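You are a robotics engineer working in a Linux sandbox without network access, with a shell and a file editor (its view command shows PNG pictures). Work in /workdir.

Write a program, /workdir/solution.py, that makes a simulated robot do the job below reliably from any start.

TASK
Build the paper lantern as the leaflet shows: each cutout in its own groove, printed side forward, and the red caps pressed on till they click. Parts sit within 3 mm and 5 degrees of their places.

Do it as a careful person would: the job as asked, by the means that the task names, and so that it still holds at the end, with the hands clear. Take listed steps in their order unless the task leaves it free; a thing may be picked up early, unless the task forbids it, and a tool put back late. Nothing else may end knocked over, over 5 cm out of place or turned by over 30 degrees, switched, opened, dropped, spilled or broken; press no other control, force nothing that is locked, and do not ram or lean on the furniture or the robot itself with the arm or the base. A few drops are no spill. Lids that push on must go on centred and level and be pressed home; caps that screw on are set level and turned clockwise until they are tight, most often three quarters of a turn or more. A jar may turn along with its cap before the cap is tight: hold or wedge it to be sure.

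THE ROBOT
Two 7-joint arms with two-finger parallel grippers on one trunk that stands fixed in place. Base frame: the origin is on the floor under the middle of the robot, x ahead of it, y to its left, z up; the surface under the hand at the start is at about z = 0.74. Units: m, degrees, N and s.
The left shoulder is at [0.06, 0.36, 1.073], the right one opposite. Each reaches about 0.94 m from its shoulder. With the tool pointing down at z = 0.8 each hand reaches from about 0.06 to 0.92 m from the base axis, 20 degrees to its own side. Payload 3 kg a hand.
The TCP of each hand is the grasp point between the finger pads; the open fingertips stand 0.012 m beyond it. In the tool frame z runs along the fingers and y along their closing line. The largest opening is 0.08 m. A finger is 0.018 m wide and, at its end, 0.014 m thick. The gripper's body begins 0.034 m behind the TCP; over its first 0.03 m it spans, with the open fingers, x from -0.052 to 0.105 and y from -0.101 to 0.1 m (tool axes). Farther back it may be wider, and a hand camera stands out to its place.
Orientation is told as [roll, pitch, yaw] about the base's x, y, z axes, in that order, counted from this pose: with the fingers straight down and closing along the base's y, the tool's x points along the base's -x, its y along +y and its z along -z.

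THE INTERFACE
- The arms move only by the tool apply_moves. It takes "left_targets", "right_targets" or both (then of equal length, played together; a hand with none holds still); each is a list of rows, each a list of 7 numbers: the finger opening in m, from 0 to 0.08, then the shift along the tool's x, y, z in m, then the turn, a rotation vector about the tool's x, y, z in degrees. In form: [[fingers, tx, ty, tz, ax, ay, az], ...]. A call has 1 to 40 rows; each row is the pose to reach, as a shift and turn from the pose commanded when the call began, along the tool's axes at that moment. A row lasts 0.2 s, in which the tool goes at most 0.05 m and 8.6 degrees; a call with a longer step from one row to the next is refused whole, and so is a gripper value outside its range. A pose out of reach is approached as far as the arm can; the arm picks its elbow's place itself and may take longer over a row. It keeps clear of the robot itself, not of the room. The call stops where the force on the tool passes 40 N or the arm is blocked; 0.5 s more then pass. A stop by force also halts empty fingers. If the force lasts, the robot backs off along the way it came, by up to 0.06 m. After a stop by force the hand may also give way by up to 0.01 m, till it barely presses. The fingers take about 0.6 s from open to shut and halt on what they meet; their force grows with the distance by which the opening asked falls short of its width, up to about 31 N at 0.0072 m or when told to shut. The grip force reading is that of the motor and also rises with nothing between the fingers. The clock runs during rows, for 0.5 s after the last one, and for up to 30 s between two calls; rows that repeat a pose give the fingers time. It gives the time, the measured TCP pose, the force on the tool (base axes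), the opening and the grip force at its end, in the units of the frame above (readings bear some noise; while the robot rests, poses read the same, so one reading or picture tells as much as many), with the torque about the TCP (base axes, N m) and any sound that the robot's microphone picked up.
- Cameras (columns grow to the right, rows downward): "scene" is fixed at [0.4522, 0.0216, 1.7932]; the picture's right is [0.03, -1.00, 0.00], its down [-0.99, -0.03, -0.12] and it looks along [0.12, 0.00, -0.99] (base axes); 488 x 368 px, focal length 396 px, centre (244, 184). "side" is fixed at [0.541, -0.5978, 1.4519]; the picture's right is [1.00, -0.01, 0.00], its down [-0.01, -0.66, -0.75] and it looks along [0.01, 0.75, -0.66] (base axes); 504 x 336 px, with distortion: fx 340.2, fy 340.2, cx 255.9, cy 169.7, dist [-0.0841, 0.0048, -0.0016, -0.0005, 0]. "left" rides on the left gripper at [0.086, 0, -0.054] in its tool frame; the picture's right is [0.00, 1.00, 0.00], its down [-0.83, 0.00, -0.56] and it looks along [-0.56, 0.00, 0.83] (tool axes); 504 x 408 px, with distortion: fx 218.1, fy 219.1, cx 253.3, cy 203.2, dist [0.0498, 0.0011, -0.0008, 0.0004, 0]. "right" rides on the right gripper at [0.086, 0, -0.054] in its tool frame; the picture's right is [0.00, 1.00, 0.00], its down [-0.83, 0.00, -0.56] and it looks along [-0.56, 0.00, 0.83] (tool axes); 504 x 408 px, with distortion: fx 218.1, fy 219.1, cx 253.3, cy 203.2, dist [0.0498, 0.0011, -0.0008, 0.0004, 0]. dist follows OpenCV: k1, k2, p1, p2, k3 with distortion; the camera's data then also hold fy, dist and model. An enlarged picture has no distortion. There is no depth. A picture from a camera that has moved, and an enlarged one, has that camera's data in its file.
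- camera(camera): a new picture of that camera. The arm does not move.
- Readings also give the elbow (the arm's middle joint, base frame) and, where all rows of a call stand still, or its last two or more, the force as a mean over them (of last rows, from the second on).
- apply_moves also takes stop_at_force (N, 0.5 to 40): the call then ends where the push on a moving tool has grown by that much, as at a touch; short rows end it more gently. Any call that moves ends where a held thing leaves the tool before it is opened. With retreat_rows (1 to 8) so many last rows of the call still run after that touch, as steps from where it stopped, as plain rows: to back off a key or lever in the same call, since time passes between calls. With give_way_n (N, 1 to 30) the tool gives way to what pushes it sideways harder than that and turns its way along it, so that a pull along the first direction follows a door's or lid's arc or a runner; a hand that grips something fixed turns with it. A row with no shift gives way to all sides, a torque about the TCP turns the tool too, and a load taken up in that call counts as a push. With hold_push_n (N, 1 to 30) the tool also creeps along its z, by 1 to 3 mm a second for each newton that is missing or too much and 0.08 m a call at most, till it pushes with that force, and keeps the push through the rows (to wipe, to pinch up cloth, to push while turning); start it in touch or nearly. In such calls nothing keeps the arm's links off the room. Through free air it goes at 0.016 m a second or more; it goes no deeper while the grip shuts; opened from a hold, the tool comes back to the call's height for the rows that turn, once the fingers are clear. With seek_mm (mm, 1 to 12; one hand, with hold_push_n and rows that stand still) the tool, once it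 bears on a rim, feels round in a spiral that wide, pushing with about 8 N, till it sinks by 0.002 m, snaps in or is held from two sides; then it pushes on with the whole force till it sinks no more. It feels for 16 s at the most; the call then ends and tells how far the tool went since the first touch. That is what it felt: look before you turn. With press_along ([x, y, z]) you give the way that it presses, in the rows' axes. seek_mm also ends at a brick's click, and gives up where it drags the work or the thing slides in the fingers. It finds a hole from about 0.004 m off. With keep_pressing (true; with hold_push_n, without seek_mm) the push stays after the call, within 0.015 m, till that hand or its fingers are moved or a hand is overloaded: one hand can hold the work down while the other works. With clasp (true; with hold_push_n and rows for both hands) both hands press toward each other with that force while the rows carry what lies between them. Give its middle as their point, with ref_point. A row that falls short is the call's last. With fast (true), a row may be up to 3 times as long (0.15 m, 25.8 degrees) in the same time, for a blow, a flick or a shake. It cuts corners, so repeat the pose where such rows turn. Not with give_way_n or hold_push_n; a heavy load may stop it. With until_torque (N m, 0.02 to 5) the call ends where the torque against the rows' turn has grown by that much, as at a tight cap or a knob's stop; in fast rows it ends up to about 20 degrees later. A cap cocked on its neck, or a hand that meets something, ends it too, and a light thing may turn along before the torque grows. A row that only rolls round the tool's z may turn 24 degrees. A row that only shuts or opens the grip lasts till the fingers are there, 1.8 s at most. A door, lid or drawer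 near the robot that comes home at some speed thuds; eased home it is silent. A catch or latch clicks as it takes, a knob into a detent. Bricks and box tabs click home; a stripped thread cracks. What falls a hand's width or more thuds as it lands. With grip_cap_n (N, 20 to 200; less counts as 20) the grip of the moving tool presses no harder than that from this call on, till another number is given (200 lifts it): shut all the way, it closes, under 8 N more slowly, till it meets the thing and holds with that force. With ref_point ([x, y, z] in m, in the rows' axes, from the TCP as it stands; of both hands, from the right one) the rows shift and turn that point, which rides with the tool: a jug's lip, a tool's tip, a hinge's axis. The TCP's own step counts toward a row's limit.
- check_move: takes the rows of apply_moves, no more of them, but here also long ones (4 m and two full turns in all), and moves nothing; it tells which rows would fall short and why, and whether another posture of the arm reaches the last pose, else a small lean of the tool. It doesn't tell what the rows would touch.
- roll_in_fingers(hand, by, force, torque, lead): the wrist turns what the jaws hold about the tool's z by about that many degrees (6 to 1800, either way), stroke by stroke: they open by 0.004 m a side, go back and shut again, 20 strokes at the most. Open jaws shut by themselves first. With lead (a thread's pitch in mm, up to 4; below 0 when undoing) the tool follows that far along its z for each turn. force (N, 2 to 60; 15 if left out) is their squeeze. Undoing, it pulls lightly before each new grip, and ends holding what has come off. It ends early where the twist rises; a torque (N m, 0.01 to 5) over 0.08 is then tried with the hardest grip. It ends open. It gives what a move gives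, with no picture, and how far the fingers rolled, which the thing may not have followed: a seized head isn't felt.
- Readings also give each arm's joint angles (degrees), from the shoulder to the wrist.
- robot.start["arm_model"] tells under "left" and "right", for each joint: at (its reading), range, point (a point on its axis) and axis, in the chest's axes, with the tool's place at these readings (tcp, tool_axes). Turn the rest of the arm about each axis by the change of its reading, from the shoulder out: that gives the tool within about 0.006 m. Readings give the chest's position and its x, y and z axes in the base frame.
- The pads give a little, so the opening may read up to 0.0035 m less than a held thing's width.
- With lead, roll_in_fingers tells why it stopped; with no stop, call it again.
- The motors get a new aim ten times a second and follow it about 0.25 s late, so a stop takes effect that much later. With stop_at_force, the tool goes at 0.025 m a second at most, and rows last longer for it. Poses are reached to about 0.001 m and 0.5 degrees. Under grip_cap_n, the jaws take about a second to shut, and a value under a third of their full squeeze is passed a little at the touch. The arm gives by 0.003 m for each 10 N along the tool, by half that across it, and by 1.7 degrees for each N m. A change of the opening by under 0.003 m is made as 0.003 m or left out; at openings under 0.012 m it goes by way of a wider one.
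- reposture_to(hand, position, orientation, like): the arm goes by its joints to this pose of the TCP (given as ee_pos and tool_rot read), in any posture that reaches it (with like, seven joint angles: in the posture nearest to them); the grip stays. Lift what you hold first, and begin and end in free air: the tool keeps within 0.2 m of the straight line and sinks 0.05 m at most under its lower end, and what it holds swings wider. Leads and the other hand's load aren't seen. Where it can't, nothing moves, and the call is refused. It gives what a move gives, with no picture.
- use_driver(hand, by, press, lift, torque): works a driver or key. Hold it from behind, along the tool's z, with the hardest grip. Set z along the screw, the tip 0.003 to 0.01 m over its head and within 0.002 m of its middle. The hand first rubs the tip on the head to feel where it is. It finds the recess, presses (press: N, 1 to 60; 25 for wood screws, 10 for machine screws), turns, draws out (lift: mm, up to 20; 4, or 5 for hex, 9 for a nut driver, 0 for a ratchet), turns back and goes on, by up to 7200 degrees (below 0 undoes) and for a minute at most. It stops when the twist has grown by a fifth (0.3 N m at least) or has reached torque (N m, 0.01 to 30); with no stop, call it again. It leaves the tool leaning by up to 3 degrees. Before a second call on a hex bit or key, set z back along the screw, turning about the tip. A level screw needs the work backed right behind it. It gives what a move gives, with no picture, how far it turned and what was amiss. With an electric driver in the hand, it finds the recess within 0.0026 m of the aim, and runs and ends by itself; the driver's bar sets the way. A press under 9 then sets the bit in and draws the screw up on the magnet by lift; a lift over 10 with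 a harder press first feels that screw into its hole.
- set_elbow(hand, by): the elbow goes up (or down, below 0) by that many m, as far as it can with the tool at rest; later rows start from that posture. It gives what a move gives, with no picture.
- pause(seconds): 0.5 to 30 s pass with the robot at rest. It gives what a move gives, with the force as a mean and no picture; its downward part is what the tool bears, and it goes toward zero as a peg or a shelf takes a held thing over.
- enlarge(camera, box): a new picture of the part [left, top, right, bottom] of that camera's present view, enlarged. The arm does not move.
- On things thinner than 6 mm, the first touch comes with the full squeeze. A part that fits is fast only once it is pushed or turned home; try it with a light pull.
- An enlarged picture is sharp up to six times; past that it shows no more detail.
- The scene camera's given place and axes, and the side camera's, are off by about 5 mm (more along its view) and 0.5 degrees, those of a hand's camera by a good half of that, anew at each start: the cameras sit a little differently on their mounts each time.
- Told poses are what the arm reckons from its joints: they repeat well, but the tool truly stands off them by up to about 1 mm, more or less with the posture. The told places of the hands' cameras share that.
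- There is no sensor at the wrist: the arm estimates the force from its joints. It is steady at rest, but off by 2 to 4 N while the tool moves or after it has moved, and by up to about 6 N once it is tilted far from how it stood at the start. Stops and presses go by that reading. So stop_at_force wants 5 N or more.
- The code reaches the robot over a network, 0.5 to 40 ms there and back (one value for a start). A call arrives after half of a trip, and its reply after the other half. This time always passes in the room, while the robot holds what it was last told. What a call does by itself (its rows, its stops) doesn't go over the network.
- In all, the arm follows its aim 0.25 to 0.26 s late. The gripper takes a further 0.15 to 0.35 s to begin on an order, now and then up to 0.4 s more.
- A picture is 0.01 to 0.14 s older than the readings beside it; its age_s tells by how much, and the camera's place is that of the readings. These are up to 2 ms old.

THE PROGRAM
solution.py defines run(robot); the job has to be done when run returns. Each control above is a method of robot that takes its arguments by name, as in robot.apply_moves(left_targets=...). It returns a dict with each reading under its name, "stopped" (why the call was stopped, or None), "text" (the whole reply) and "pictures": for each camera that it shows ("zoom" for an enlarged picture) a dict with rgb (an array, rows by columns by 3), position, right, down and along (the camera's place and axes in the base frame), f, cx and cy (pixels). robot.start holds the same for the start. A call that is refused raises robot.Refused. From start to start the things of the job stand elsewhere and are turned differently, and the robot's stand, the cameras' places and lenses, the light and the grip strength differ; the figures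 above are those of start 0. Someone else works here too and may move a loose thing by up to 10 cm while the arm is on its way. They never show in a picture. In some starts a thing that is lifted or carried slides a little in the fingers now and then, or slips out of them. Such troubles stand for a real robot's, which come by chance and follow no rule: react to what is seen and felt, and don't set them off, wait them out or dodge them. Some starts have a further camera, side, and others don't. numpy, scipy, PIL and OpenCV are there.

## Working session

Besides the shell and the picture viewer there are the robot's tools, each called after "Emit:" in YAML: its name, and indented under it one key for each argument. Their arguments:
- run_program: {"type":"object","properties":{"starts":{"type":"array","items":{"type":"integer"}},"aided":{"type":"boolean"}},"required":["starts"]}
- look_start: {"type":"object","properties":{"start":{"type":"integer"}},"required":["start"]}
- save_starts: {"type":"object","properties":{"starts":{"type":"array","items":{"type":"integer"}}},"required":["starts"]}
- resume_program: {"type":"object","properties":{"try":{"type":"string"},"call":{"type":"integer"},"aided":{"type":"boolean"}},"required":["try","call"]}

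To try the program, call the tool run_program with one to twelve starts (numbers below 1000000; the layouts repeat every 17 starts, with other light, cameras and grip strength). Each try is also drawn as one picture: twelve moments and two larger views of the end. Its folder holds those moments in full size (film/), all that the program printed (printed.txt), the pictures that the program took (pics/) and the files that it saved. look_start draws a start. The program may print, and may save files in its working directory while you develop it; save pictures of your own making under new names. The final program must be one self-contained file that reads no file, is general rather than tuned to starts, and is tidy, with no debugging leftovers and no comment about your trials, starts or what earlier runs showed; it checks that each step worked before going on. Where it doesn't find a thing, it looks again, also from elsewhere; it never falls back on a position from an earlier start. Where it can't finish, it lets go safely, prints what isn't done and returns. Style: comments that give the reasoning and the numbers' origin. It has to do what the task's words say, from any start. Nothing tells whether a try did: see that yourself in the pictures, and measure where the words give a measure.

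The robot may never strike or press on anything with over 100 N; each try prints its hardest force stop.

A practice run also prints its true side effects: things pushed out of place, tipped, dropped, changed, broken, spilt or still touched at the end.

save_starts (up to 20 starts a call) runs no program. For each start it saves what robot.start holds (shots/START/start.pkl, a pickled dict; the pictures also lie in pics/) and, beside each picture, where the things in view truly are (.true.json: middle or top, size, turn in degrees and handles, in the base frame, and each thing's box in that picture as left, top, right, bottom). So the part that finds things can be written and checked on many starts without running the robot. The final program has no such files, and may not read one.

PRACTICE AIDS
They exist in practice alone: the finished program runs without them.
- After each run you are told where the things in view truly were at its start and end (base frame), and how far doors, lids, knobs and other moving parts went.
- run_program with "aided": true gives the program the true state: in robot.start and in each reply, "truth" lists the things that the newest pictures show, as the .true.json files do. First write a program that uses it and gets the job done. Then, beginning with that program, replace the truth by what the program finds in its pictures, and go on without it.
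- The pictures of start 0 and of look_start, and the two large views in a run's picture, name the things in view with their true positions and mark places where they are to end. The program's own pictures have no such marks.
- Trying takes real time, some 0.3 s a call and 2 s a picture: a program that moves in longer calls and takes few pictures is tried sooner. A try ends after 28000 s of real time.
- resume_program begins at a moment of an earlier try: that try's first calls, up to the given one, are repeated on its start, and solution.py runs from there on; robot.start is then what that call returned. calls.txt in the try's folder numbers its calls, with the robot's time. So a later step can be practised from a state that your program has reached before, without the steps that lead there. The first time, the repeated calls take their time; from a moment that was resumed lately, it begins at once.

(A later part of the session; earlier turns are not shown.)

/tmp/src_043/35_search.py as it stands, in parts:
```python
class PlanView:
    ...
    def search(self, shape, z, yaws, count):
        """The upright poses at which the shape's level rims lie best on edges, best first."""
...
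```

```bash
cd /workdir; cat src/40_arm.py; cat src/50_bench.py
```

```text
# ----------------------------------------------------------------------------------------------
# One arm: reach, moves, grip and camera
# ----------------------------------------------------------------------------------------------

# From robot.start["arm_model"]: shoulder to elbow, elbow to wrist, and the wrist's place,
# which is so far behind the TCP and so far off the tool's axis.
UPPER_ARM, FOREARM, WRIST_BEHIND, WRIST_ASIDE = 0.3266, 0.3928, 0.207, 0.088
FOLDED = 0.212    # from shoulder to wrist with the elbow at the end of its range
FOREARM_KINK = 12.1    # degrees between the forearm's roll axis and the line from elbow to wrist
WIDE_OPEN = 0.08


class Trouble(Exception):
    """A step didn't work and may be tried again. `lost` is the body that has to be found anew, if any."""

    def __init__(self, message, lost=None):
        super().__init__(message)
        self.lost = lost


class DeadEnd(Trouble):
    """Trying again helps only if a fresh look shows things to be otherwise."""


class Hand:
    def __init__(self, robot, side):
        self.robot, self.side = robot, side
        self.sign = 1 if side == "left" else -1
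        model, self.lens = robot.start["arm_model"][side], robot.start["pictures"][side]
        self.shoulder = np.add(model["point"][0], robot.start["chest position"])
        self.roll_range = model["range"][6]
        self.mount = Body(None, MOUNT, (3, 3, 3, 0.4, 0.4, 0.4))    # the camera's stated error
        self.base = np.eye(4)    # brings this arm's told poses into line with the other's
        self.reply = robot.start
        self.opening = min(self.width, WIDE_OPEN)
        self.held, self.held_width, self.clicks = None, 0.0, 0
        self.offset = np.eye(4)    # from the readings to the poses that the pictures tell
        self.T = self.reading()
        self.sync(View(self.lens, self.mount))

    @property
    def width(self):
        return self.reply[self.side + "_width"]

    @property
    def wound_up(self):
        """Straight moves let the first and third joints creep against each other, till the elbow sticks out."""
        first, _, third = self.reply[self.side + "_joint angles"][:3]
        return max(abs(first), abs(third)) > 85

    def reading(self):
        R = Rotation.from_euler("xyz", self.reply[self.side + "_tool_rot"], degrees=True).as_matrix()
        return pose(self.reply[self.side + "_ee_pos"] + self.offset[:3, 3], R @ FINGERS_DOWN @ self.offset[:3, :3])

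    def sync(self, view):
        """Things are measured from the poses that the pictures tell, so bring the readings into line with those."""
        seen = view.carrier.T
        self.T = pose(self.T[:3, 3] + seen[:3, 3] - self.reading()[:3, 3], seen[:3, :3])
        self.offset = np.eye(4)
        told = self.reading()
        self.offset = pose(seen[:3, 3] - told[:3, 3], told[:3, :3].T @ seen[:3, :3])

    def spare_reach(self, T):
        """By how much (m) the arm could stretch further at this pose."""
        local = T[:3, :3].T @ (T[:3, 3] - self.shoulder) - (0, 0, WRIST_BEHIND)
        return UPPER_ARM + FOREARM - np.hypot(np.hypot(*local[:2]) - WRIST_ASIDE, local[2])

    def posture(self, T):
        """With the elbow up: the wrist's place, its bend, how far that is turned away from downward,
        and its roll from the middle of its range (degrees)."""
        z = T[:3, 2]
        flange = T[:3, 3] - WRIST_BEHIND * z
        forearm = flange - self.shoulder
        for _ in range(4):
            aside = unit(forearm - z * (forearm @ z))
            wrist = flange - WRIST_ASIDE * aside
            line = wrist - self.shoulder
            span = np.linalg.norm(line)
            cosine = (span ** 2 + FOREARM ** 2 - UPPER_ARM ** 2) / (2 * span * FOREARM)
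            dip = np.arccos(np.clip(cosine, -1, 1)) + np.radians(FOREARM_KINK)
            line /= span
            forearm = np.cos(dip) * line - np.sin(dip) * unit(UP - line * line[2])
        roll = self.sign * np.degrees(np.arctan2(-aside @ T[:3, 1], -aside @ T[:3, 0]))
        swivel = angle_between(np.cross(forearm, z), np.cross(UP, line))
        return wrist, angle_between(forearm, z), swivel, wrap(roll - np.mean(self.roll_range))

    def strain(self, T):
        """A cost that grows as the arm nears full stretch, the end of a joint or a straight wrist."""
        spare = self.spare_reach(T) / MM
        if spare < 1.5:
            return np.inf
        wrist, bend, swivel, rolled = self.posture(T)
        roll = np.ptp(self.roll_range) / 2 - abs(rolled)
        if roll < 4 or not 12 < bend < 165 or swivel > 125 or np.linalg.norm(wrist - self.shoulder) < FOLDED + 0.03:
            return np.inf
        near_ends = max(0, 30 - roll) + max(0, 30 - bend) + max(0, swivel - 90)
        return 0.2 * max(0, 20 - spare) + 0.1 * near_ends + (165 - roll) / 200

    def within_reach(self, T, spare=1 * MM):
        """The pose, drawn in level toward the shoulder if the arm is too short for it."""
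        for _ in range(4):
            lack = spare - self.spare_reach(T)
            if lack > 0:
                T = shifted(T, lack * unit((self.shoulder - T[:3, 3]) * (1, 1, 0)))
        return T

    def twist(self, T):
        """The tool's turn about its own axis, counted so that it never wraps within the wrist's range."""
        level = swing(T[:3, 2], -UP) @ T[:3, :3] @ FINGERS_DOWN
        toward = T[:3, 3] - self.shoulder
        roll = np.mean(self.roll_range) + (self.posture(T)[3] if angle_between(T[:3, 2], -UP) > 30 else 0)
        about = np.degrees(np.arctan2(toward[1], toward[0])) + self.sign * roll
        return about + wrap(heading(level) - about)

    def line(self, A, B, step=0.04):
        """Poses from A (left out) to B: a straight line, turning the way that the wrist can."""
        (ta, tb), za = (self.twist(A), self.twist(B)), A[:3, 2]
        if gap(A, B)[1] < 20:
            tb = ta + wrap(tb - ta)
        lean = rotvec(swing(za, B[:3, 2]))
        count = int(max(gap(A, B)[0] / step, (abs(tb - ta) + 1.5 * np.linalg.norm(lean)) / 8)) + 1
        return [pose(A[:3, 3] + t * (B[:3, 3] - A[:3, 3]),
                     swing(-UP, turn(t * lean) @ za) @ turn((0, 0, ta + t * (tb - ta))) @ FINGERS_DOWN)
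                for t in np.arange(1, count + 1) / count]

    def play(self, poses, **options):
        """One call of apply_moves. False if it was stopped or fell short."""
        back = inverse(self.T)
        rows = [[float(v) for v in (self.opening, *(back @ T)[:3, 3], *rotvec(back @ T))] for T in poses]
        try:
            self.reply = self.robot.apply_moves(**{self.side + "_targets": rows}, **options)
        except self.robot.Refused as refusal:
            raise Trouble(f"a move was refused ({refusal})")
        arrived = not self.reply["stopped"] and "out of reach" not in self.reply["text"]
        self.clicks += any(sound in str(self.reply.get("heard")) for sound in ("snap", "click"))
        # Each call misses its aim by a fresh 0.3 mm or so, while the next one's rows count from the aim.
        # So after a short move the aim is the better guess of where they start, after a long one the reading.
        miss = poses[-1][:3, 3] - self.reading()[:3, 3]
        trust = max(0.0, 0.75 - gap(self.T, poses[-1])[0] / 0.2) * (arrived and np.linalg.norm(miss) < 2 * MM)
        self.T = shifted(self.reading(), trust * miss)
        self.check_load()
        return arrived

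    def reposture(self, T, like):
        """Go to the pose by the joints, into the posture nearest to these angles. False if the arm can't."""
        orientation = Rotation.from_matrix(T[:3, :3] @ FINGERS_DOWN).as_euler("xyz", degrees=True)
        try:
            self.reply = self.robot.reposture_to(hand=self.side, position=T[:3, 3].tolist(),
                                                 orientation=orientation.tolist(), like=[float(a) for a in like])
        except self.robot.Refused:
            return False
        self.T = self.reading()
        self.check_load()
        return not self.reply["stopped"]

    def check_load(self):
        if self.held and (self.width < self.held_width / 2 - 1 * MM or "left the tool" in self.reply["text"]):
            part = self.forget_load()
            self.set_opening(self.held_width + 12 * MM)    # the fingers may have shut on some tip of it
            raise Trouble(f"the {part.name} slipped out of the fingers", part)

    def forget_load(self):
        part, self.held = self.held, None
        part.T, part.hand = self.T @ part.T, None
        return part

    def move(self, *goals, step=0.04, rest=0, **options):
        """Go straight from goal to goal and rest at the last for so many rows. False if it didn't get there."""
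        way = [T for A, B in zip((self.T, *goals), goals) for T in self.line(A, B, step)]
        poses = [self.within_reach(T) for T in way + way[-1:] * rest]
        if max(gap(self.T, T)[1] for T in goals) < 20 and len(poses) <= 40:
            return self.play(poses, **options)
        # 20 rows turn by 160 degrees at most. A tilted tool swings the elbow out fast, so it turns in short pieces.
        size = 4 if max(angle_between(T[:3, 2], -UP) for T in poses) > 30 else 20
        for i in range(0, len(poses), size):
            arrived = self.play(poses[i:i + size], **options)
            self.tuck_elbow()
            if not arrived:
                return False
        return True

    def tuck_elbow(self):
        """Bring the elbow back to the top if it has swung outward, where a wall may stand."""
        if self.sign * (self.reply[self.side + "_elbow"][1] - self.shoulder[1]) > 0.08:
            with contextlib.suppress(self.robot.Refused):
                self.reply = self.robot.set_elbow(hand=self.side, by=0.3)
                self.T = self.reading()
                self.check_load()

    def set_opening(self, opening, **options):
        self.opening = opening
        self.play([self.T], **options)

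    def bodies(self):
        """The hand as the other one has to see it."""
        return [Body(gripper_shape(round(self.width / 2 / MM)), self.reading()), Body(HAND_REST, self.reading())]

    def look(self, points=None, margin=12):
        """A picture from where the hand is, enlarged to just hold these points (base frame)."""
        lens = self.lens
        size = np.array(lens["rgb"].shape[1::-1], float)
        low, high = np.zeros(2), size
        if points is not None:
            local = apply(inverse(self.T @ self.mount.T), points)
            flat = np.clip(local[:, :2] / np.maximum(local[:, 2:], 0.01), -1.3, 1.3)
            flat *= 1 + lens.get("dist", [0])[0] * np.sum(flat ** 2, 1, keepdims=True)
            pixels = np.clip(flat * lens["f"] + (lens["cx"], lens["cy"]), 0, size)
            # Past six times, enlarging adds no detail.
            part = size * np.clip(np.max((np.ptp(pixels, axis=0) + 2 * margin) / size), 1 / 6, 1)
            low = np.clip((pixels.min(0) + pixels.max(0) - part) / 2, 0, size - part)
            high = low + part
        reply = self.robot.enlarge(camera=self.side, box=[int(round(v)) for v in (*low, *high)])
        gripper = Body(gripper_shape(round(self.width / 2 / MM * 4) / 4), np.eye(4), hand=self)
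        view = View(reply["pictures"]["zoom"], self.mount, [gripper] + [self.held] * bool(self.held))
        view.carrier.T = self.base @ view.carrier.T
        self.sync(view)
        return view


class Room:
    """A map of how high things stand. Nothing on the table overhangs, so where a hand is clear of
    this map, so is its way straight up."""

    CELL, CORNER, CELLS = 2 * MM, np.array([0.0, -0.8]), (650, 850)
    MARGINS = (2, 4, 8, 14)    # mm

    def __init__(self, bodies, table):
        heights = np.full(self.CELLS, table, np.float32)
        pieces = [apply(body.T, solid.corners) for body in bodies for solid in body.shape.solids]
        for corners in sorted(pieces, key=lambda c: c[:, 2].max()):
            cells = np.round((corners[:, 1::-1] - self.CORNER[::-1]) / self.CELL * 16).astype(np.int32)
            cv2.fillConvexPoly(heights, cv2.convexHull(cells), float(corners[:, 2].max()), shift=4)
        self.grown = [cv2.dilate(heights, cv2.getStructuringElement(cv2.MORPH_ELLIPSE, (m + 1, m + 1)))
                      for m in self.MARGINS]

    def heights(self, points, grown=0):
        cells = np.clip(np.round((points[:, :2] - self.CORNER) / self.CELL).astype(int), 0, np.array(self.CELLS) - 1)
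        return self.grown[grown][cells[:, 0], cells[:, 1]]

    def margin(self, points, loose):
        """The widest of the margins (mm) that the points keep. Those not `loose` (fingertips)
        are meant to come close to what is under them."""
        kept = 0
        for i, margin in enumerate(self.MARGINS):
            if np.any(points[:, 2] - np.where(loose, margin, 0.5) * MM < self.heights(points, i)):
                break
            kept = margin
        return kept

    def clearance(self, hand, T, opening):
        """The margin that a hand, with its wrist, keeps at a pose."""
        own = hand_skin(round(opening / 2 / MM))
        points = np.vstack([apply(T, own), hand.posture(T)[0] + WRIST_BALL])
        return self.margin(points, np.r_[own[:, 2] < 0, np.ones(len(WRIST_BALL), bool)])


WRIST_BALL = lathe([(25, -68), (55, -45), (72, 0)], sides=16).skin(8 * MM)


@functools.lru_cache(maxsize=None)
def hand_skin(half):
    return np.vstack([gripper_shape(half).skin, HAND_REST.skin])
# ----------------------------------------------------------------------------------------------
# What stands where, and moving the hands safely above it
# ----------------------------------------------------------------------------------------------

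ON_MAT = TABLE + MAT_HEIGHT * MM
SAFE_HEIGHT = ON_MAT + (WALL_TOP + 30 + 15) * MM    # 15 mm over the finished lantern's knob
FLAT = (4, 4, 1.5, 0.3, 0.3, 2)    # slack of a thing that stands level
POSTURE = (0.3, 0.3, 0.3, 0.05, 0.05, 0.05)    # slack of a told pose of the tool
TOUCH = 8.0    # N; the force reading drifts by up to 6


class OutOfView(Trouble):
    pass


def eye_pose(eye, yaw, pitch=0.0):
    """The tool's pose that puts its camera at `eye`; at pitch 0 that looks 34 degrees ahead of straight down."""
    R = turn((0, 0, yaw)) @ turn((0, pitch, 0)) @ FINGERS_DOWN
    return pose(eye - R @ MOUNT[:3, 3], R)


class Bench:
    def __init__(self, robot):
        self.hands = self.left, self.right = [Hand(robot, side) for side in ("left", "right")]
        self.mat = self.frame = self.keep_out = None
        self.stands, self.parts = [], []

    def other(self, hand):
        return self.left if hand is self.right else self.right

    def bodies(self, *without):
        """All that is known to stand on the table."""
        known = [self.mat, self.keep_out, self.frame, *self.stands, *self.parts]
        return [b for b in known if b and not b.hand and b not in without]

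    def room(self, *without):
        return Room(self.bodies(*without), TABLE)

    def riders(self, body):
        """The parts that sit in the frame, or in a stand."""
        return [p for p in self.parts if not p.hand and (p.stand is body or body is self.frame and p.seat is not None)]

    def raised(self, hand, T, spare=0.0):
        """The pose, lifted till the hand and its load pass over everything."""
        points = hand_skin(round(WIDE_OPEN / 2 / MM))
        if hand.held:
            points = np.vstack([points, apply(hand.held.T, hand.held.shape.bounds)])
        tops = [apply(p.T, p.shape.bounds)[:, 2].max() for p in self.parts if not p.hand]
        height = max([SAFE_HEIGHT] + [top + 15 * MM for top in tops])
        return shifted(T, UP * max(0.0, height + spare - apply(T, points)[:, 2].min()))

    def rise(self, hand, spare=0.0):
        top = self.raised(hand, hand.T, spare)
        if gap(hand.T, top)[0] > 2 * MM and not hand.move(top, step=0.025) and hand.reply["stopped"]:
            raise Trouble(f"the {hand.side} hand was stopped on its way up")

    def travel(self, hand, goal, alone=True):
        """Up, and over to above the goal. The other hand first gets out of the way."""
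        if alone:
            self.park(self.other(hand))
        if hand.wound_up:
            self.park(hand)
        hand.tuck_elbow()
        self.rise(hand)
        way = [self.raised(hand, T) for T in hand.line(hand.T, self.raised(hand, goal))]
        if not hand.move(*way, rest=2) and hand.reply["stopped"]:
            raise Trouble(f"the {hand.side} hand was stopped on its way")

    def park(self, hand):
        """High up in front of its own shoulder. Going by the joints brings the elbow back to the top;
        the tool may sink by 50 mm on such a way."""
        home = pose(hand.shoulder + (0.29, 0.05 * hand.sign, 0.03), FINGERS_DOWN)
        if gap(hand.T, home)[0] > 0.02 or hand.wound_up:
            self.rise(hand, 0.05)
            if not hand.reposture(home, like=(0, -50, 0, 155, 0, 75, 0)):
                hand.move(home)

    def look_at(self, body, slant=20, yaws=range(-80, 81, 20), hands=None, distance=0.28, through=None):
        """A close picture of a body, `slant` degrees off straight down, from where it shows best."""
        corners = apply(body.T, body.shape.bounds)
        samples = apply(body.T, body.shape.skin[::max(1, len(body.shape.skin) // 40)]) + 2 * MM * UP
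        options, room = [], self.room()
        for hand, yaw in itertools.product(hands or [h for h in self.hands if not h.held], yaws):
            eye = corners.mean(0) + turn((0, 0, yaw)) @ turn((0, -slant, 0)) @ UP * distance
            T = hand.within_reach(self.raised(hand, eye_pose(eye, yaw)), 5 * MM)
            seen_from = (T @ MOUNT)[:3, 3]
            hidden = np.zeros(len(samples), bool)
            for other in self.bodies(through or body, self.mat, *self.riders(through or body)):
                into = inverse(other.T)
                hidden |= other.shape.hides(apply(into, seen_from), apply(into, samples), 2 * MM)
            cost = hand.strain(T) + 30 * hidden.mean() + 100 * np.linalg.norm(seen_from - eye)
            if room.clearance(hand, T, WIDE_OPEN):
                options.append((cost + 3 * gap(hand.T, T)[0], hand, T))
        cost, hand, T = min(options, key=lambda option: option[0], default=(np.inf, None, None))
        if cost == np.inf:
            raise OutOfView(f"no camera gets a view of the {body.name}")
        self.travel(hand, T)
        return hand.look(corners, margin=14)

    def look_around(self, part, place, distance):
        """Pictures from three sides of the place (a Body) where a part may lie."""
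        views = []
        for yaws in ((-30, -10, 10, 30), (-110, -90, -70, -50), (50, 70, 90, 110)):
            with contextlib.suppress(OutOfView):
                views.append(self.look_at(place, 28, yaws, distance=distance, through=part))
        return views

    def floor_under(self, points):
        """The mat's level under points that lie over it by 2 mm or more, else the table's."""
        if not self.mat:
            return TABLE
        inside = MAT.bounds.max(0) - np.abs(apply(inverse(self.mat.T), points))
        return np.where(inside[..., :2].min(-1) > 2 * MM, ON_MAT, TABLE)

    def sunk(self, body):
        """How deep a body, at the pose that pictures gave it, would lie in the mat or the table."""
        points = apply(body.T, body.shape.skin)
        return max(0.0, np.max(self.floor_under(points) - points[:, 2]))

    def lifted(self, body):
        """Its pose, raised out of the mat or the table by up to the 2 mm that a height may be mismeasured."""
        return shifted(body.T, UP * min(self.sunk(body), 2 * MM))

    def note_slot(self, card):
        """A card that fell stands in a slot again if it is on edge, with its foot between a stand's posts."""
        for stand in self.stands:
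            off = inverse(stand.T) @ card.T
            x, y, z = off[:3, 3] / MM
            if abs(x) < 20 and abs(y) < 70 and STAND_FLOOR / 2 < z < STAND_TOP - 5 and off[2, 2] > 0.98:
                foot = np.array([x, round(2 * y / SLOT_PITCH) * SLOT_PITCH / 2, z]) * MM
                card.stand, card.slot = stand, pose(foot, swing(off[:3, 1], (0, np.sign(off[1, 1]), 0)) @ off[:3, :3])
                card.T = stand.T @ card.slot

    def put(self, body, T):
        """Note a new pose of a body. What sits in it goes along."""
        for part in self.riders(body):
            part.T = T @ inverse(body.T) @ part.T
        body.T = T

    def refit(self, views, body, reach=0.0, slack=None, enough=0.65):
        """Correct a standing body's pose from pictures, searching `reach` mm around; True if it is there."""
        roof = [p for p in self.riders(body) if p.kind is ROOFS]
        others, twin = self.bodies(body, *roof), Body(ROOFED_FRAME if roof else body.shape, body.T, name=body.name)
        in_slot = getattr(body, "stand", None)
        if in_slot:
            # Seen edge-on, a card is a few thin lines. Its slot holds the foot, so only its lean is open.
            twin.T, slack, reaches = body.stand.T @ body.slot, (2, 0.4, 1, 1.5, 0.3, 0.4), (1, 0.6, 0.4)
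            snap(views[-1:], twin, grid_moves(spread(4, 1), about_x=spread(5, 0.25)), 0.3, others)
        else:
            turns = np.abs(body.shape.bounds[:, :2]).max() > 0.05    # the small parts are round
            coarse, fine = spread(reach, 1.5), spread(1.5, 0.5)
            snap(views[-1:], twin, grid_moves(coarse, coarse, about_z=spread(reach / 4 * turns, 1)), 0.9, others)
            snap(views[-1:], twin, grid_moves(fine, fine, about_z=spread(0.8 * turns, 0.4)), 0.3, others)
            reaches = (1, 0.6, 0.4) if body.shape is CARD else (2.5, 1.5, 0.8, 0.4)
        # The last picture counts as it is told; those from other postures may be off by a little.
        apart = [v.carrier.loosen(POSTURE) for v in views if gap(v.carrier.T, views[-1].carrier.T)[0] > 5 * MM]
        if twin.loosen(slack or body.slack).slack is FLAT:
            twin.prior = upright(*twin.T[:2, 3], ON_MAT, heading(twin.T))
        fit(views, [twin], others, reaches, apart)
        found = twin.support > enough and twin.seen >= 12
        if found:
            # A card counts as upright in its slot. The pads will make it so: one that leans may lift its stand.
            self.put(body, pose(twin.T[:3, 3], body.T[:3, :3]) if in_slot else twin.T)
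        return found
```

```bash
cd /workdir; cat src/58_planner.py; sed -n 55,100p runs/043_start138/log.txt | cut -c1-330
```

```text
# ----------------------------------------------------------------------------------------------
# Choosing the hand and the grip
# ----------------------------------------------------------------------------------------------

# grasp: the tool's pose in the part's axes; width: mm between the pads; odd: the part has to be taken anew.
Plan = collections.namedtuple("Plan", "part hand grasp width odd")
CROWDING = {0: np.inf, 2: 8.0, 4: 4.0, 8: 1.0, 14: 0.0}    # cost of each margin (mm)
APPROACH = (0, 0.02, 0.04)    # the hand comes along its fingers; 40 mm back, they are clear of the part
MEETING = np.array([0.45, 0.0, 1.1])    # where the hands meet: midway between the arms, well above all


def opening_for(part, width):
    """How far the fingers open (m) to take a part where it is so wide (mm). A card's window or a tight spot
    leaves less room than usual."""
    return (width + (part.kind.room if width == part.kind.width else 12 if part.kind is CARDS else 6)) * MM


def letting_go(kind, held):
    """How far above its seat a part is let go. The fingers don't fit between the cards, so a
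    card slides the last bit of its groove, from where the fingertips are 1.5 mm above them."""
    if kind is not CARDS:
        return 0.0
    tips = apply(inverse(held), np.array([[-9, 0, FINGERTIP], [9, 0, FINGERTIP]]) * MM)
    return (CARD_HEIGHT + 1.5) * MM - tips[:, 2].min()


def cheapest(hand, options, room, backs=(0,), limit=np.inf, sequel=None):
    """Of (cost, tool's pose, opening, choice), the best (cost, choice) under the limit, with strain and crowding
    added, and what `sequel(choice, limit)` says the next step would cost."""
    least, best = limit, None
    for cost, T, opening, choice in sorted(options, key=lambda option: option[0]):
        if cost >= least:
            break
        cost += hand.strain(T)
        if cost < least:
            cost += max(CROWDING[room.clearance(hand, backed(T, back), opening)] for back in backs)
        if cost < least and sequel:
            cost += sequel(choice, least - cost)
        if cost < least:
            least, best = cost, choice
    return (np.inf, None) if best is None else (least, best)


class Planner:
    def __init__(self, bench):
        self.bench = bench

    def best_seat(self, hand, kind, held, seats, room, limit=np.inf):
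        options = []
        for seat in seats:
            T = self.bench.frame.T @ seat @ inverse(held)
            cost = hand.strain(shifted(T, UP * (kind.entry + 14) * MM))
            options.append((cost, shifted(T, UP * letting_go(kind, held)), (kind.width + 9) * MM, seat))
        return cheapest(hand, options, room, limit=limit)

    def plan(self, parts, seats):
        """The easiest way to take one of these parts: so that it can go straight to a seat, else at all."""
        plan = self.direct(parts, seats) or self.odd(parts, seats)
        if not plan:
            raise DeadEnd(f"neither hand can get hold of the {parts[0].name}", parts[0])
        return plan

    def direct(self, parts, seats):
        least, best = np.inf, None
        for part in parts:
            kind, room, opening = part.kind, self.bench.room(part), opening_for(part, part.kind.width)
            for (grip, cost), hand in itertools.product(sorted(kind.grips, key=lambda g: g[1]), self.bench.hands):
                cost += gap(hand.T, part.T)[0]
                options = [(c, part.T @ turned @ grip, opening, turned @ grip) for turned, c in part.turns()]
                taking, grasp = cheapest(hand, options, room, APPROACH, least - cost)
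                if grasp is not None:
                    setting, seat = self.best_seat(hand, kind, inverse(grip), seats, room, least - cost - taking)
                    if seat is not None:
                        least, best = cost + taking + setting, Plan(part, hand, grasp, kind.width, False)
        return best

    def odd(self, parts, seats):
        least, best = np.inf, None
        for part, hand in itertools.product(parts, self.bench.hands):
            # The fingers point down or level, and steeply if they can.
            options = [(cost + 3 * (1 + T[2, 2]), T, opening_for(part, width), Plan(part, hand, G, width, True))
                       for G, cost, width in part.odd_grips() if (T := part.T @ G)[2, 2] < 0.1]
            taker = self.bench.other(hand)
            final = part.needs_hand_over(UP @ part.T[:3, :3]) and self.final_grips(taker, part.kind, seats)
            sequel = final and (lambda plan, limit: self.meeting(hand, inverse(plan.grasp), final, 15, limit)[0])
            cost, plan = cheapest(hand, options, self.bench.room(part), APPROACH, least, sequel)
            if plan:
                least, best = cost, plan
        return best

    def final_grips(self, hand, kind, seats):
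        """(Cost, grip) of the grips with which a hand can set a part in, best first."""
        room = self.bench.room()
        grips = [(cost + self.best_seat(hand, kind, inverse(G), seats, room)[0], G) for G, cost in kind.grips]
        return sorted(grips, key=lambda grip: grip[0])

    def meeting(self, giver, held, grips, margin, limit=np.inf):
        """How the other hand can take a part out of this one with one of these grips, keeping so many mm off:
        the cost, the giver's pose and the grip."""
        taker, best = self.bench.other(giver), (limit, None, None)
        for cost, grip in grips:
            beside = held @ grip    # the taker in the giver's axes
            if cost >= best[0] or not 50 < angle_between(beside[:3, 2], UP) < 170:
                continue
            skin = apply(beside, hand_skin(11)[::4])
            apart = min(gripper_shape(16).outside(skin).min(), HAND_REST.outside(skin).min()) / MM
            if apart < margin:
                continue
            # The two tools make a V, each coming from its own side. It may lean toward the robot and be turned.
            middle, across = unit(UP + beside[:3, 2]), unit(UP - beside[:3, 2])
            axes = np.column_stack([middle, across, np.cross(middle, across)])
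            for lean, spin in itertools.product((0, 30, 60), (0, -25, 25, -50, 50)):
                R = turn((0, 90 - lean, 0)) @ turn((spin + 90 + 90 * giver.sign, 0, 0)) @ axes.T
                T = pose(MEETING - R @ beside[:3, 3] / 2, R)
                total = cost + 0.2 * max(0, 30 - apart) + (lean + abs(spin)) / 40
                for hand, V in [(giver, T), (taker, T @ beside), *((taker, V) for V in viewpoints(T, held, grip))]:
                    total += hand.strain(V) / 2 if total < best[0] else 0
                if total < best[0]:
                    best = (total, T, grip)
        return best

    def standing_place(self, hand):
        """The tool's pose that sets its part down on a free spot, as nearly upright as it can; or None."""
        bench, part, room = self.bench, hand.held, self.bench.room()
        radius = np.linalg.norm(part.shape.bounds[0, :2]) + 0.04    # room for open fingers all round
        disc = np.array([(x, y, 0) for x in spread(1, 0.1) for y in spread(1, 0.1) if np.hypot(x, y) <= 1])
        # On the mat or just in front of it: other people's things stand further out.
        mat = apply(bench.mat.T, MAT.bounds)
        spots = [np.array([x, y, 0]) for x in np.arange(mat[:, 0].min() - 0.1, 0.72, 0.02)
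                 for y in np.arange(mat[:, 1].min() + 0.04, mat[:, 1].max() - 0.04, 0.02)]
        spots = [p + UP * room.heights(p[None]) for p in spots if np.ptp(room.heights(p + radius * disc)) == 0]

        def awkwardness(spot):
            """Best in front of the hand, and with nothing high within the 115 mm that a turning hand sweeps."""
            hemmed_in = room.heights(spot + 0.115 * disc).max() > ON_MAT + 0.04
            return np.linalg.norm(spot - (0.52, 0.2 * hand.sign, spot[2])) + 0.2 * hemmed_in

        spots = sorted((p for p in spots if p[2] < ON_MAT + MM), key=awkwardness)
        ways = [(25, hand.T[:3, :3])]    # as it lay
        if abs(part.T[1, 2]) < 0.1:    # held across its axis, it can be turned upright about the closing line
            ways += [(0.3 * abs(tilt), turn(tilt * part.T[1, :3]) @ part.T[:3, :3].T) for tilt in spread(60, 10)]
        options = []
        for (cost, R), yaw in itertools.product(ways, range(0, 360, 20)):
            R = turn((0, 0, yaw)) @ R
            points = apply(pose(rotation=R) @ part.T, part.shape.skin)
            options += [(cost + i / 5, T := pose(spot - (*points.mean(0)[:2], points[:, 2].min()), R),
                         hand.held_width + 14 * MM, T) for i, spot in enumerate(spots[:30:3])]
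        return cheapest(hand, options, room, APPROACH)[1]

    def way_out(self, hand):
        """The direction in which to draw a card that lay anyhow: it may be wedged, or hooked on a pin."""
        room, normal = self.bench.room(), (hand.T @ hand.held.T)[:3, 1]
        points = apply(hand.T, np.vstack([apply(hand.held.T, hand.held.patches()[0]), hand_skin(1)[::8]]))
        ways = [UP, unit(UP - 0.95 * normal * normal[2]), unit(UP + normal * np.sign(normal[2]))]
        return min(ways, key=lambda way: sum(np.sum((p := points + d * way)[:, 2] < room.heights(p) - 2 * MM)
                                             for d in np.arange(0.005, 0.06, 0.005)))


def viewpoints(T, held, grip):
    """From where the taker looks at what the giver (at T) holds: aslant from the side away from it, then straight."""
    grasp = T @ held @ grip
    away = np.sign(grasp[:3, 1] @ T[:3, 2]) or 1
    return [backed(grasp @ pose(rotation=turn((35 * away, 0, 0))), 0.17), backed(grasp, 0.1)]
 38  71.3     apply l 2 [80.0 -0.1 0.2 -49.4]  -> [516.7 286.6 974.1] F [-0.9 -1.0 -1.4] w 80.0 g 0 
 39  73.2     repos l 1 [0.0 0.0 0.0 0.0] {'hand': 'left', 'position': [0.35, 0.41, 1.1029], 'orientation': [0.0, 0.0, 0.0], 'like': [0.0, -50.0, 0.0, 155.0, 0.0, 75.0, 0.0]} -> [349.7 409.5 1103.1] F [0.5 -0.2 -0.1] w 80.0 g 0 
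 40  76.3     apply r 13 [80.0 -61.6 290.4 172.1]  -> [411.4 -119.7 930.4] F [-2.1 -0.4 0.0] w 80.0 g 0 
 41  76.3   fit [41] tealight 1.00/93 moved [-0.4 -1.5 3.6][0.0 0.1 0.0] at [410.6 -123.0 739.6] 0.0 tilt 0.1
 42  79.4     apply r 10 [80.0 10.3 14.3 6.4]  -> [395.7 -127.6 924.4] F [-0.9 1.5 1.6] w 80.0 g 0 
 43  79.4   fit [41, 43] tealight 0.97/187 moved [0.2 0.0 0.4][0.1 -0.4 0.0] at [410.8 -122.9 740.0] -0.0 tilt 0.4
 43  79.4   fit [41, 43] tealight 1.00/187 moved [0.3 0.2 -0.5][-0.2 0.4 0.0] at [411.1 -122.7 739.5] 0.0 tilt 0.1
 43  79.4 examine tealight
 44  81.9     apply r 8 [80.0 30.2 -94.2 -6.9]  -> [399.4 -226.2 931.7] F [-2.1 2.6 1.2] w 80.0 g 0 
 45  81.9   fit [45] tealight 1.00/90 moved [-0.0 -0.0 -0.3][0.1 0.1 0.0] at [396.0 -229.5 739.7] 0.0 tilt 0.1
 46  84.8     apply r 10 [80.0 12.1 -11.2 7.6]  -> [403.7 -242.4 924.0] F [-0.4 -0.3 -0.4] w 80.0 g 0 
 47  84.8   fit [45, 47] tealight 1.00/183 moved [-0.2 -0.3 0.8][0.2 -0.2 0.0] at [395.8 -229.9 740.4] -0.0 tilt 0.3
 47  84.8   fit [45, 47] tealight 1.00/183 moved [-0.2 0.1 -0.7][-0.2 0.1 0.0] at [395.6 -229.7 739.7] 0.0 tilt 0.0
 47  84.8 examine cap
 48  87.9     apply r 10 [80.0 6.8 -200.0 -5.2]  -> [579.9 -147.4 929.8] F [-0.2 0.3 0.3] w 80.0 g 0 
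 49  87.9   fit [49] cap 1.00/56 moved [0.1 -0.1 0.8][0.6 -0.4 -0.0] at [578.6 -151.0 748.8] -0.0 tilt 0.7
 50  90.7     apply r 10 [80.0 11.5 -13.2 5.7]  -> [585.8 -164.1 924.5] F [-1.9 -0.7 -1.8] w 80.0 g 0 
 51  90.7   fit [49, 51] cap 0.99/116 moved [-0.1 -0.1 0.2][0.2 0.2 -0.0] at [578.6 -151.1 749.0] 0.0 tilt 0.8
 51  90.7   fit [49, 51] cap 1.00/116 moved [-0.2 0.1 -0.7][-0.6 0.2 0.0] at [578.3 -151.0 748.3] 0.0 tilt 0.2
 51  90.7 examine cap
 52  94.3     apply r 13 [80.0 177.5 14.0 -5.0]  -> [661.7 -325.1 929.0] F [-2.8 0.5 -0.7] w 80.0 g 0 
 53  94.3   fit [53] cap 1.00/56 moved [0.1 0.0 0.6][0.4 -0.2 -0.0] at [659.9 -327.1 748.6] -0.0 tilt 0.5
 54  97.0     apply r 10 [80.0 10.7 -12.8 4.7]  -> [662.6 -341.1 925.0] F [-2.3 1.4 -1.7] w 80.0 g 0 
 55  97.0   fit [53, 55] cap 0.94/116 moved [-0.1 -0.1 0.4][0.6 -0.7 0.0] at [659.8 -327.2 749.0] -0.0 tilt 1.3
 55  97.0   fit [53, 55] cap 1.00/116 moved [-0.3 0.1 -0.5][-0.5 0.9 -0.0] at [659.5 -327.1 748.5] 0.0 tilt 0.5
 55  97.0 plan tealight right grasp [0.0 0.0 22.5] lean 16 width 36.9 odd False tool tilt 16 cpu 1.9
 55  97.0 take 
 56 102.0     apply r 11 [50.9 -270.1 202.9 -2.5]  -> [415.2 -111.4 926.3] F [-2.1 0.4 -0.5] w 51.1 g 0 
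 57 102.0   fit [57] tealight 1.00/88 moved [0.2 0.3 -0.3][0.1 -0.2 0.0] at [410.8 -122.9 739.7] 0.0 tilt 0.1
 58 108.0     apply r 6 [50.9 -34.3 0.8 121.0] {'stop_at_force': 8.0} -> [414.2 -111.4 800.8] F [-1.1 -0.4 1.6] w 51.1 g 0 
 59 108.0   fit [59] tealight 1.00/114 moved [0.1 -0.1 -0.1][-0.0 0.1 0.0] at [410.9 -123.0 739.6] 0.0 tilt 0.0
 59 108.0   fit [57, 59] tealight 1.00/202 moved [0.0 -0.0 0.0][0.0 -0.0 0.0] at [410.9 -123.0 739.6] 0.0 tilt 0.0
 59 108.0 close_on 
 60 108.9     apply r 1 [50.9 0.7 -0.0 14.8]  -> [412.7 -115.7 786.8] F [-3.4 -1.0 1.7] w 51.1 g 0 
 61 110.8     apply r 3 [50.9 0.2 0.0 25.0] {'stop_at_force': 8.0} -> [410.5 -122.6 763.2] F [-1.9 -0.3 0.4] w 51.1 g 0 
 62 112.5     apply r 1 [0.0 0.0 0.0 0.0]  -> [410.4 -122.9 763.0] F [-2.7 -1.2 0.4] w 35.5 g 22 
 63 114.4     apply r 7 [0.0 48.3 0.9 -165.2]  -> [409.6 -122.3 934.6] F [-2.2 1.1 -2.6] w 35.5 g 22 
 63 114.4 set_in right 
 64 116.6     apply r 8 [0.0 -153.3 -23.9 -45.6]  -> [486.2 19.8 936.0] F [0.4 -0.3 -0.3] w 35.5 g 22 
 64 116.6       off seat [-0.5 -0.2 151.5][-0.1 -0.3 -0.1]
 66 116.6   fit [65, 66] frame 0.94/900 moved [0.1 -0.3 -0.1][-0.0 -0.0 0.0] at [572.7 64.8 747.2] 91.7 tilt 0.1
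 66 116.6   fit [66] tealight 0.98/61 moved [0.5 0.1 0.1][0.3 -0.3 0.1] at [0.5 0.1 0.1] 0.1 tilt 179.6
 67 123.4     apply r 6 [0.0 -39.9 0.7 133.9] {'stop_at_force': 8.0} -> [485.6 20.6 796.5] F [-2.3 -0.9 2.0] w 35.5 g 22 
 67 123.4       off seat [-0.3 -0.5 12.2][-0.4 -0.2 -0.2]
 69 123.4   fit [68, 69] frame 0.96/382 moved [-0.2 0.1 0.2][-0.1 -0.0 -0.0] at [572.6 65.1 747.5] 91.7 tilt 0.1
 69 123.4   fit [69] tealight 1.00/80 moved [0.6 0.1 -0.1][0.2 -0.4 0.0] at [0.6 0.1 -0.1] 0.0 tilt 179.6
```

```bash
cd /workdir; sed -n 100,130p runs/043_start138/log.txt | cut -c1-420; cat dev/hook.py | head -70
```

```text
 69 123.4   fit [69] tealight 1.00/80 moved [0.6 0.1 -0.1][0.2 -0.4 0.0] at [0.6 0.1 -0.1] 0.0 tilt 179.6
 70 124.7     apply r 2 [0.0 -0.8 0.2 1.0]  -> [485.5 20.5 795.2] F [-2.0 -0.8 0.3] w 35.5 g 22 
 70 124.7       off seat [-0.5 -0.2 10.9][-0.1 -0.2 -0.2]
 71 126.1     apply r 3 [0.0 -4.1 0.0 13.4] {'stop_at_force': 8.0} -> [485.9 21.7 784.8] F [-1.3 -1.1 -0.4] w 35.5 g 22 stopped in row 3 (right hand): touch
 71 126.1       off seat [0.7 -0.6 0.5][0.0 -0.2 -0.2]
 72 127.2     apply r 1 [45.9 0.0 0.0 0.0]  -> [485.7 20.9 784.9] F [-0.4 -1.2 -0.6] w 46.4 g 0 
 73 129.1     apply r 6 [45.9 40.3 0.3 -135.8]  -> [485.9 21.4 925.6] F [-0.5 -0.6 0.5] w 46.4 g 0 
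 74 132.4     apply r 14 [45.9 14.7 19.4 -24.9]  -> [468.4 10.7 954.5] F [-1.1 1.3 -2.0] w 46.4 g 0 
 76 132.4   fit [75, 76] frame 0.97/816 moved [0.5 -0.2 -0.2][0.2 0.0 0.0] at [572.8 65.1 747.2] 91.8 tilt 0.1
 76 132.4   fit [75] tealight 1.00/66 moved [-0.2 0.1 0.3][-0.1 0.1 0.0] at [486.4 20.7 761.7] 31.8 tilt 0.2
 76 132.4 seated tealight True cpu 0.5
 76 132.4 plan tealight left grasp [0.0 0.0 22.5] lean 16 width 36.9 odd False tool tilt 16 cpu 1.1
 76 132.4 take 
 77 134.6     apply r 1 [45.9 -0.1 -0.1 -20.4]  -> [468.5 10.6 974.1] F [-1.8 1.8 -0.9] w 46.4 g 0 
 78 136.9     repos r 1 [0.0 0.0 0.0 0.0] {'hand': 'right', 'position': [0.35, -0.41, 1.1029], 'orientation': [0.0, 0.0, 0.0], 'like': [0.0, -50.0, 0.0, 155.0, 0.0, 75.0, 0.0]} -> [350.0 -409.9 1102.6] F [-1.3 -0.5 1.6] w 46.4 g 0 
 79 141.4     apply l 20 [50.9 -38.0 -648.1 179.3]  -> [387.7 -205.8 934.4] F [0.4 -0.3 0.8] w 51.1 g 0 left hand out of reach, approached as far as the arm can: row 19 (row 19: the arm would meet the other arm
 80 141.4   fit [80] tealight 0.99/89 moved [0.0 -0.1 -0.1][-0.2 0.1 0.0] at [396.6 -229.8 740.0] 0.0 tilt 0.2
 81 142.2     apply l 6 [50.9 -63.6 11.9 121.9] {'stop_at_force': 8.0} -> [387.8 -205.9 933.6] F [0.2 -1.0 0.9] w 51.1 g 0 left hand out of reach, approached as far as the arm can: row 1 (row 1: the arm would meet the other arm
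 81 142.2 TROUBLE something is in the way above the tealight
 81 142.2 find_again tealight 
 82 143.0     apply l 2 [50.9 11.2 1.2 -41.8]  -> [387.7 -205.7 934.7] F [0.3 -0.4 0.7] w 51.1 g 0 left hand out of reach, approached as far as the arm can: row 1 (row 1: the arm would meet the other arm
 83 146.1     repos l 1 [0.0 0.0 0.0 0.0] {'hand': 'left', 'position': [0.35, 0.41, 1.1029], 'orientation': [0.0, 0.0, 0.0], 'like': [0.0, -50.0, 0.0, 155.0, 0.0, 75.0, 0.0]} -> [349.5 410.0 1102.7] F [0.1 0.9 -0.2] w 51.1 g 0 
 84 147.8     apply r 6 [45.9 34.0 134.4 32.9]  -> [315.6 -275.6 1070.0] F [-0.8 -0.1 -1.0] w 46.4 g 0 
 86 151.0     apply r 13 [45.9 -76.5 91.0 0.4]  -> [336.7 -158.7 1069.5] F [-0.9 -1.1 2.2] w 46.4 g 0 
 88 154.7     apply r 15 [45.9 -108.5 -91.3 -0.4]  -> [336.9 -300.4 1070.6] F [-2.0 -0.4 -0.1] w 46.4 g 0 
 89 154.7   fit [85, 87, 89] tealight 0.97/155 moved [-1.7 -0.1 -0.6][0.1 -1.5 -6.9] at [396.3 -230.1 739.4] -6.9 tilt 1.5
 90 157.4     apply r 10 [45.9 -64.9 48.4 99.9]  -> [341.3 -220.4 969.9] F [-1.7 0.7 -0.2] w 46.4 g 0 
 92 159.6     apply r 8 [45.9 -12.8 35.3 -0.0]  -> [360.3 -187.4 970.3] F [-1.9 -0.1 1.0] w 46.4 g 0 
 94 163.2     apply r 15 [45.9 -64.2 -54.3 0.4]  -> [359.4 -271.4 970.3] F [-1.2 -1.3 0.9] w 46.4 g 0 
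 95 163.2   hunt [91, 93, 95] tealight [404 -228 753]101 [484 104 781]0 cpu 3.8
 95 163.2   fit [91, 93, 95] tealight 0.92/285 moved [0.1 -0.1 -3.3][-0.1 -0.0 -0.0] at [396.0 -229.9 740.2] -0.0 tilt 0.1

# ---- development only: log, record and draw ----
import pickle as _pk, time as _tm, os as _os, traceback as _tb, sys as _sys
_LOG = open(_os.environ.get('HOOKLOG', 'log.txt'), 'w'); _REC = []; _VIEWS = []; _ST = {'t': 0.0, 'n': 0, 'truth': {}}
def _log(*a): print(f"{_ST['n']:3d} {_ST['t']:5.1f}", *a, file=_LOG, flush=True)
def _v(x, n=1): return '[' + ' '.join(f'{v:.{n}f}' for v in np.ravel(x)) + ']'
def _p6(T): return _v(T[:3, 3] * 1000) + _v(rotvec(T))
class _Spy:
    def __init__(s, robot): s.r = robot; s.start = robot.start; s.Refused = robot.Refused; _REC.append(('start', None, s.pack(robot.start)))
    def pack(s, o):
        o = dict(o)
        if 'pictures' in o: o['pictures'] = {k: {**p, 'rgb': cv2.imencode('.png', np.ascontiguousarray(p['rgb']))[1]} for k, p in o['pictures'].items()}
        return o
    def __getattr__(s, name):
        def call(**kw):
            o = getattr(s.r, name)(**kw); _ST['n'] += 1; _ST['t'] = o.get('time_s', _ST['t'])
            if not _os.environ.get('HOOKLOG'): _REC.append((name, kw, s.pack(o)))
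            if name not in ('enlarge', 'camera'):
                side = 'left' if 'left_targets' in kw or kw.get('hand') == 'left' else 'right'
                extra = {k: v for k, v in kw.items() if 'targets' not in k}
                words = [l for l in o['text'].splitlines() if not l.startswith(('left_', 'right_', 'chest', 'time_s')) and 'joints allow' not in l]
                rows = kw.get(side + '_targets', [[0] * 7])
                _log('   ', name[:5], side[0], len(rows), _v(np.array(rows[-1][:4]) * 1000), extra or '', '->', _v(np.array(o[side + '_ee_pos']) * 1000), 'F', _v(o[side + '_force']), 'w %.1f g %.0f' % (o[side + '_width'] * 1000, o[side + '_grasp_force']), ' | '.join(words).split(';')[0].replace('the force on the tool changed by as much as was asked', 'touch')[:200])
            return o
        return call
_View_init = View.__init__
def _vi(self, *a, **k):
    _View_init(self, *a, **k); self.number = _ST['n']
View.__init__ = _vi
_fit = fit
def fit(views, bodies, others=(), reaches=(4, 2, 1, 0.5), also_free=()):
    before = [b.T for b in bodies]
    O = _fit(views, bodies, others, reaches, also_free)
    for b, T in zip(bodies, before):
        _log('  fit', [v.number for v in views], b.name, '%.2f/%d' % (b.support, b.seen), 'moved', _p6(inverse(T) @ b.T), 'at', _v(b.T[:3, 3] * 1000), '%.1f tilt %.1f' % (heading(b.T), angle_between(b.T[:3, 2], -UP if b.hand else UP)))
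    if _os.environ.get('HOOKDRAW'):
        for v in views:
            im = getattr(v, 'drawn', {}); v.drawn = im
            for b in bodies: im[b.name] = [(o.in_picture()[0], (np.abs(o.residuals()[0]) < 2.5 * o.residuals()[1]) & (o.quality > .15)) for o in O if o.view is v and o.body is b]
            pic = cv2.resize(np.ascontiguousarray(v.rgb), None, fx=2, fy=2, interpolation=cv2.INTER_CUBIC)
            for lst in im.values():
                for px, ok in lst:
                    for p, k in zip(px, ok): cv2.circle(pic, tuple(int(c) for c in ((p + .5) * 2 - .5) * 16), 20, (0, 255, 0) if k else (255, 0, 255), -1, cv2.LINE_AA, 4)
            cv2.imwrite('%s/%03d.jpg' % (_os.environ['HOOKDRAW'], v.number), pic[..., ::-1])
    return O
def _wrap(cls, name, show=None):
    f = getattr(cls, name)
    def g(self, *a, **k):
        if not show: _log(name, *[getattr(x, 'name', getattr(x, 'side', x if isinstance(x, str) else '')) for x in a])
        t = _tm.process_time(); r = f(self, *a, **k)
        if show: _log(name, show(self, r, *a), 'cpu %.1f' % (_tm.process_time() - t))
        return r
    setattr(cls, name, g)
_wrap(Planner, 'plan', lambda s, p, *a: f"{p.part.name} {p.hand.side} grasp {_v(p.grasp[:3, 3] * 1000)} lean {angle_between(p.grasp[:3, 2], -UP):.0f} width {p.width} odd {p.odd} tool tilt {angle_between((p.part.T @ p.grasp)[:3, 2], -UP):.0f}")
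_wrap(Planner, 'way_out', lambda s, r, *a: _v(r, 2))
_wrap(Planner, 'standing_place', lambda s, r, h: r is not None and f"{_p6(r)} tool tilt {angle_between(r[:3, 2], -UP):.0f} part tilt {angle_between((r @ h.held.T)[:3, 2], UP):.0f}")
_hunt = hunt
def hunt(views, part, *a):
    t = _tm.process_time(); r = _hunt(views, part, *a)
    _log('  hunt', [v.number for v in views], part.name, *[_v(apply(T, part.shape.bounds).mean(0) * 1000, 0) + '%.0f' % angle_between(T[:3, 2], UP) for T in r], 'cpu %.1f' % (_tm.process_time() - t))
    return r
_wrap(Finder, 'calibrate', lambda s, r: ' '.join(_p6(inverse(MOUNT) @ h.mount.T) + _v(h.base[:3, 3] * 1000) for h in s.bench.hands))
for _c, _n in ((Builder, 'take'), (Builder, 'set_in'), (Builder, 'show_card'), (Builder, 'press'), (Finder, 'survey'), (Finder, 'examine'), (Builder, 'find_again'), (Builder, 'hand_over'), (Builder, 'set_down'), (Builder, 'close_on')):
    _wrap(_c, _n)
_Trouble_init = Trouble.__init__
def _ti(self, *a):
    _log('TROUBLE', a[0]); _Trouble_init(self, *a)
Trouble.__init__ = _ti
_run = run
def run(robot):
```

```bash
cd /workdir; grep -l "meet the other arm" runs/0[2-4]*/log.txt | tr '\n' ' '; echo; python - <<'E'
import re,glob
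import numpy as np
rows=[]
for f in sorted(glob.glob('runs/0[34]*/log.txt')):
    for l in open(f):
        m=re.search(r'apply ([lr]) .*-> \[(\S+) (\S+) (\S+)\] F',l)
        if m:
            s=1 if m[1]=='l' else -1
            x,y,z=map(float,m.groups()[1:])
            if -s*y>130: rows.append((round(-s*y),round(x),round(z),m[1],f[5:-8],'MEET' if 'other arm' in l else ''))
rows.sort(reverse=True)
seen=set()
for r in rows:
    k=(r[4],r[0]//20,r[5])
    if k in seen: continue
    seen.add(k); print(r)
    if len(seen)>45: break
E
```

```text
runs/042_start7/log.txt runs/043_start138/log.txt 
(316, 478, 927, 'r', '039_start16', '')
(305, 519, 769, 'r', '039_start14', '')
(304, 520, 769, 'r', '040_start133', '')
(304, 518, 767, 'r', '034_start116', '')
(299, 516, 808, 'r', '039_start14', '')
(298, 517, 807, 'r', '034_start116', '')
(298, 517, 806, 'r', '040_start133', '')
(298, 476, 780, 'r', '039_start9', '')
(291, 529, 988, 'r', '042_start2', '')
(283, 479, 784, 'r', '040_start130', '')
(283, 479, 784, 'r', '034_start113', '')
(282, 479, 933, 'r', '043_start147', '')
(269, 465, 973, 'r', '034_start113', '')
(269, 465, 952, 'r', '040_start130', '')
(269, 465, 951, 'r', '043_start147', '')
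(268, 512, 938, 'l', '033_start107', '')
(266, 512, 936, 'l', '043_start141', '')
(266, 512, 935, 'l', '040_start124', '')
(265, 505, 942, 'l', '042_start5', '')
(260, 536, 1020, 'r', '032_start3', '')
(259, 539, 924, 'r', '039_start3', '')
(259, 538, 808, 'r', '031_start37', '')
(259, 537, 925, 'r', '031_start3', '')
(259, 537, 924, 'r', '034_start122', '')
(259, 537, 807, 'r', '043_start139', '')
(259, 537, 792, 'r', '032_start37', '')
(259, 537, 792, 'r', '032_start3', '')
(259, 537, 768, 'r', '032_start105', '')
(255, 436, 765, 'r', '043_start141', '')
(244, 360, 763, 'l', '038_start117', '')
(239, 364, 787, 'l', '038_start117', '')
(236, 394, 802, 'l', '034_start121', '')
(236, 393, 925, 'l', '042_start2', '')
(235, 451, 778, 'r', '038_start8', '')
(235, 393, 927, 'l', '032_start104', '')
(234, 565, 1013, 'r', '040_start130', '')
(234, 518, 788, 'l', '037_start8', '')
(233, 508, 788, 'r', '042_start5', '')
(231, 508, 768, 'r', '040_start124', '')
(231, 507, 806, 'r', '033_start107', '')
(231, 506, 806, 'r', '043_start141', '')
(230, 460, 926, 'r', '039_start14', '')
(226, 636, 981, 'r', '042_start1', '')
(219, 565, 1035, 'r', '043_start147', '')
(219, 524, 1038, 'r', '034_start113', '')
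(218, 581, 926, 'l', '038_start8', '')
```

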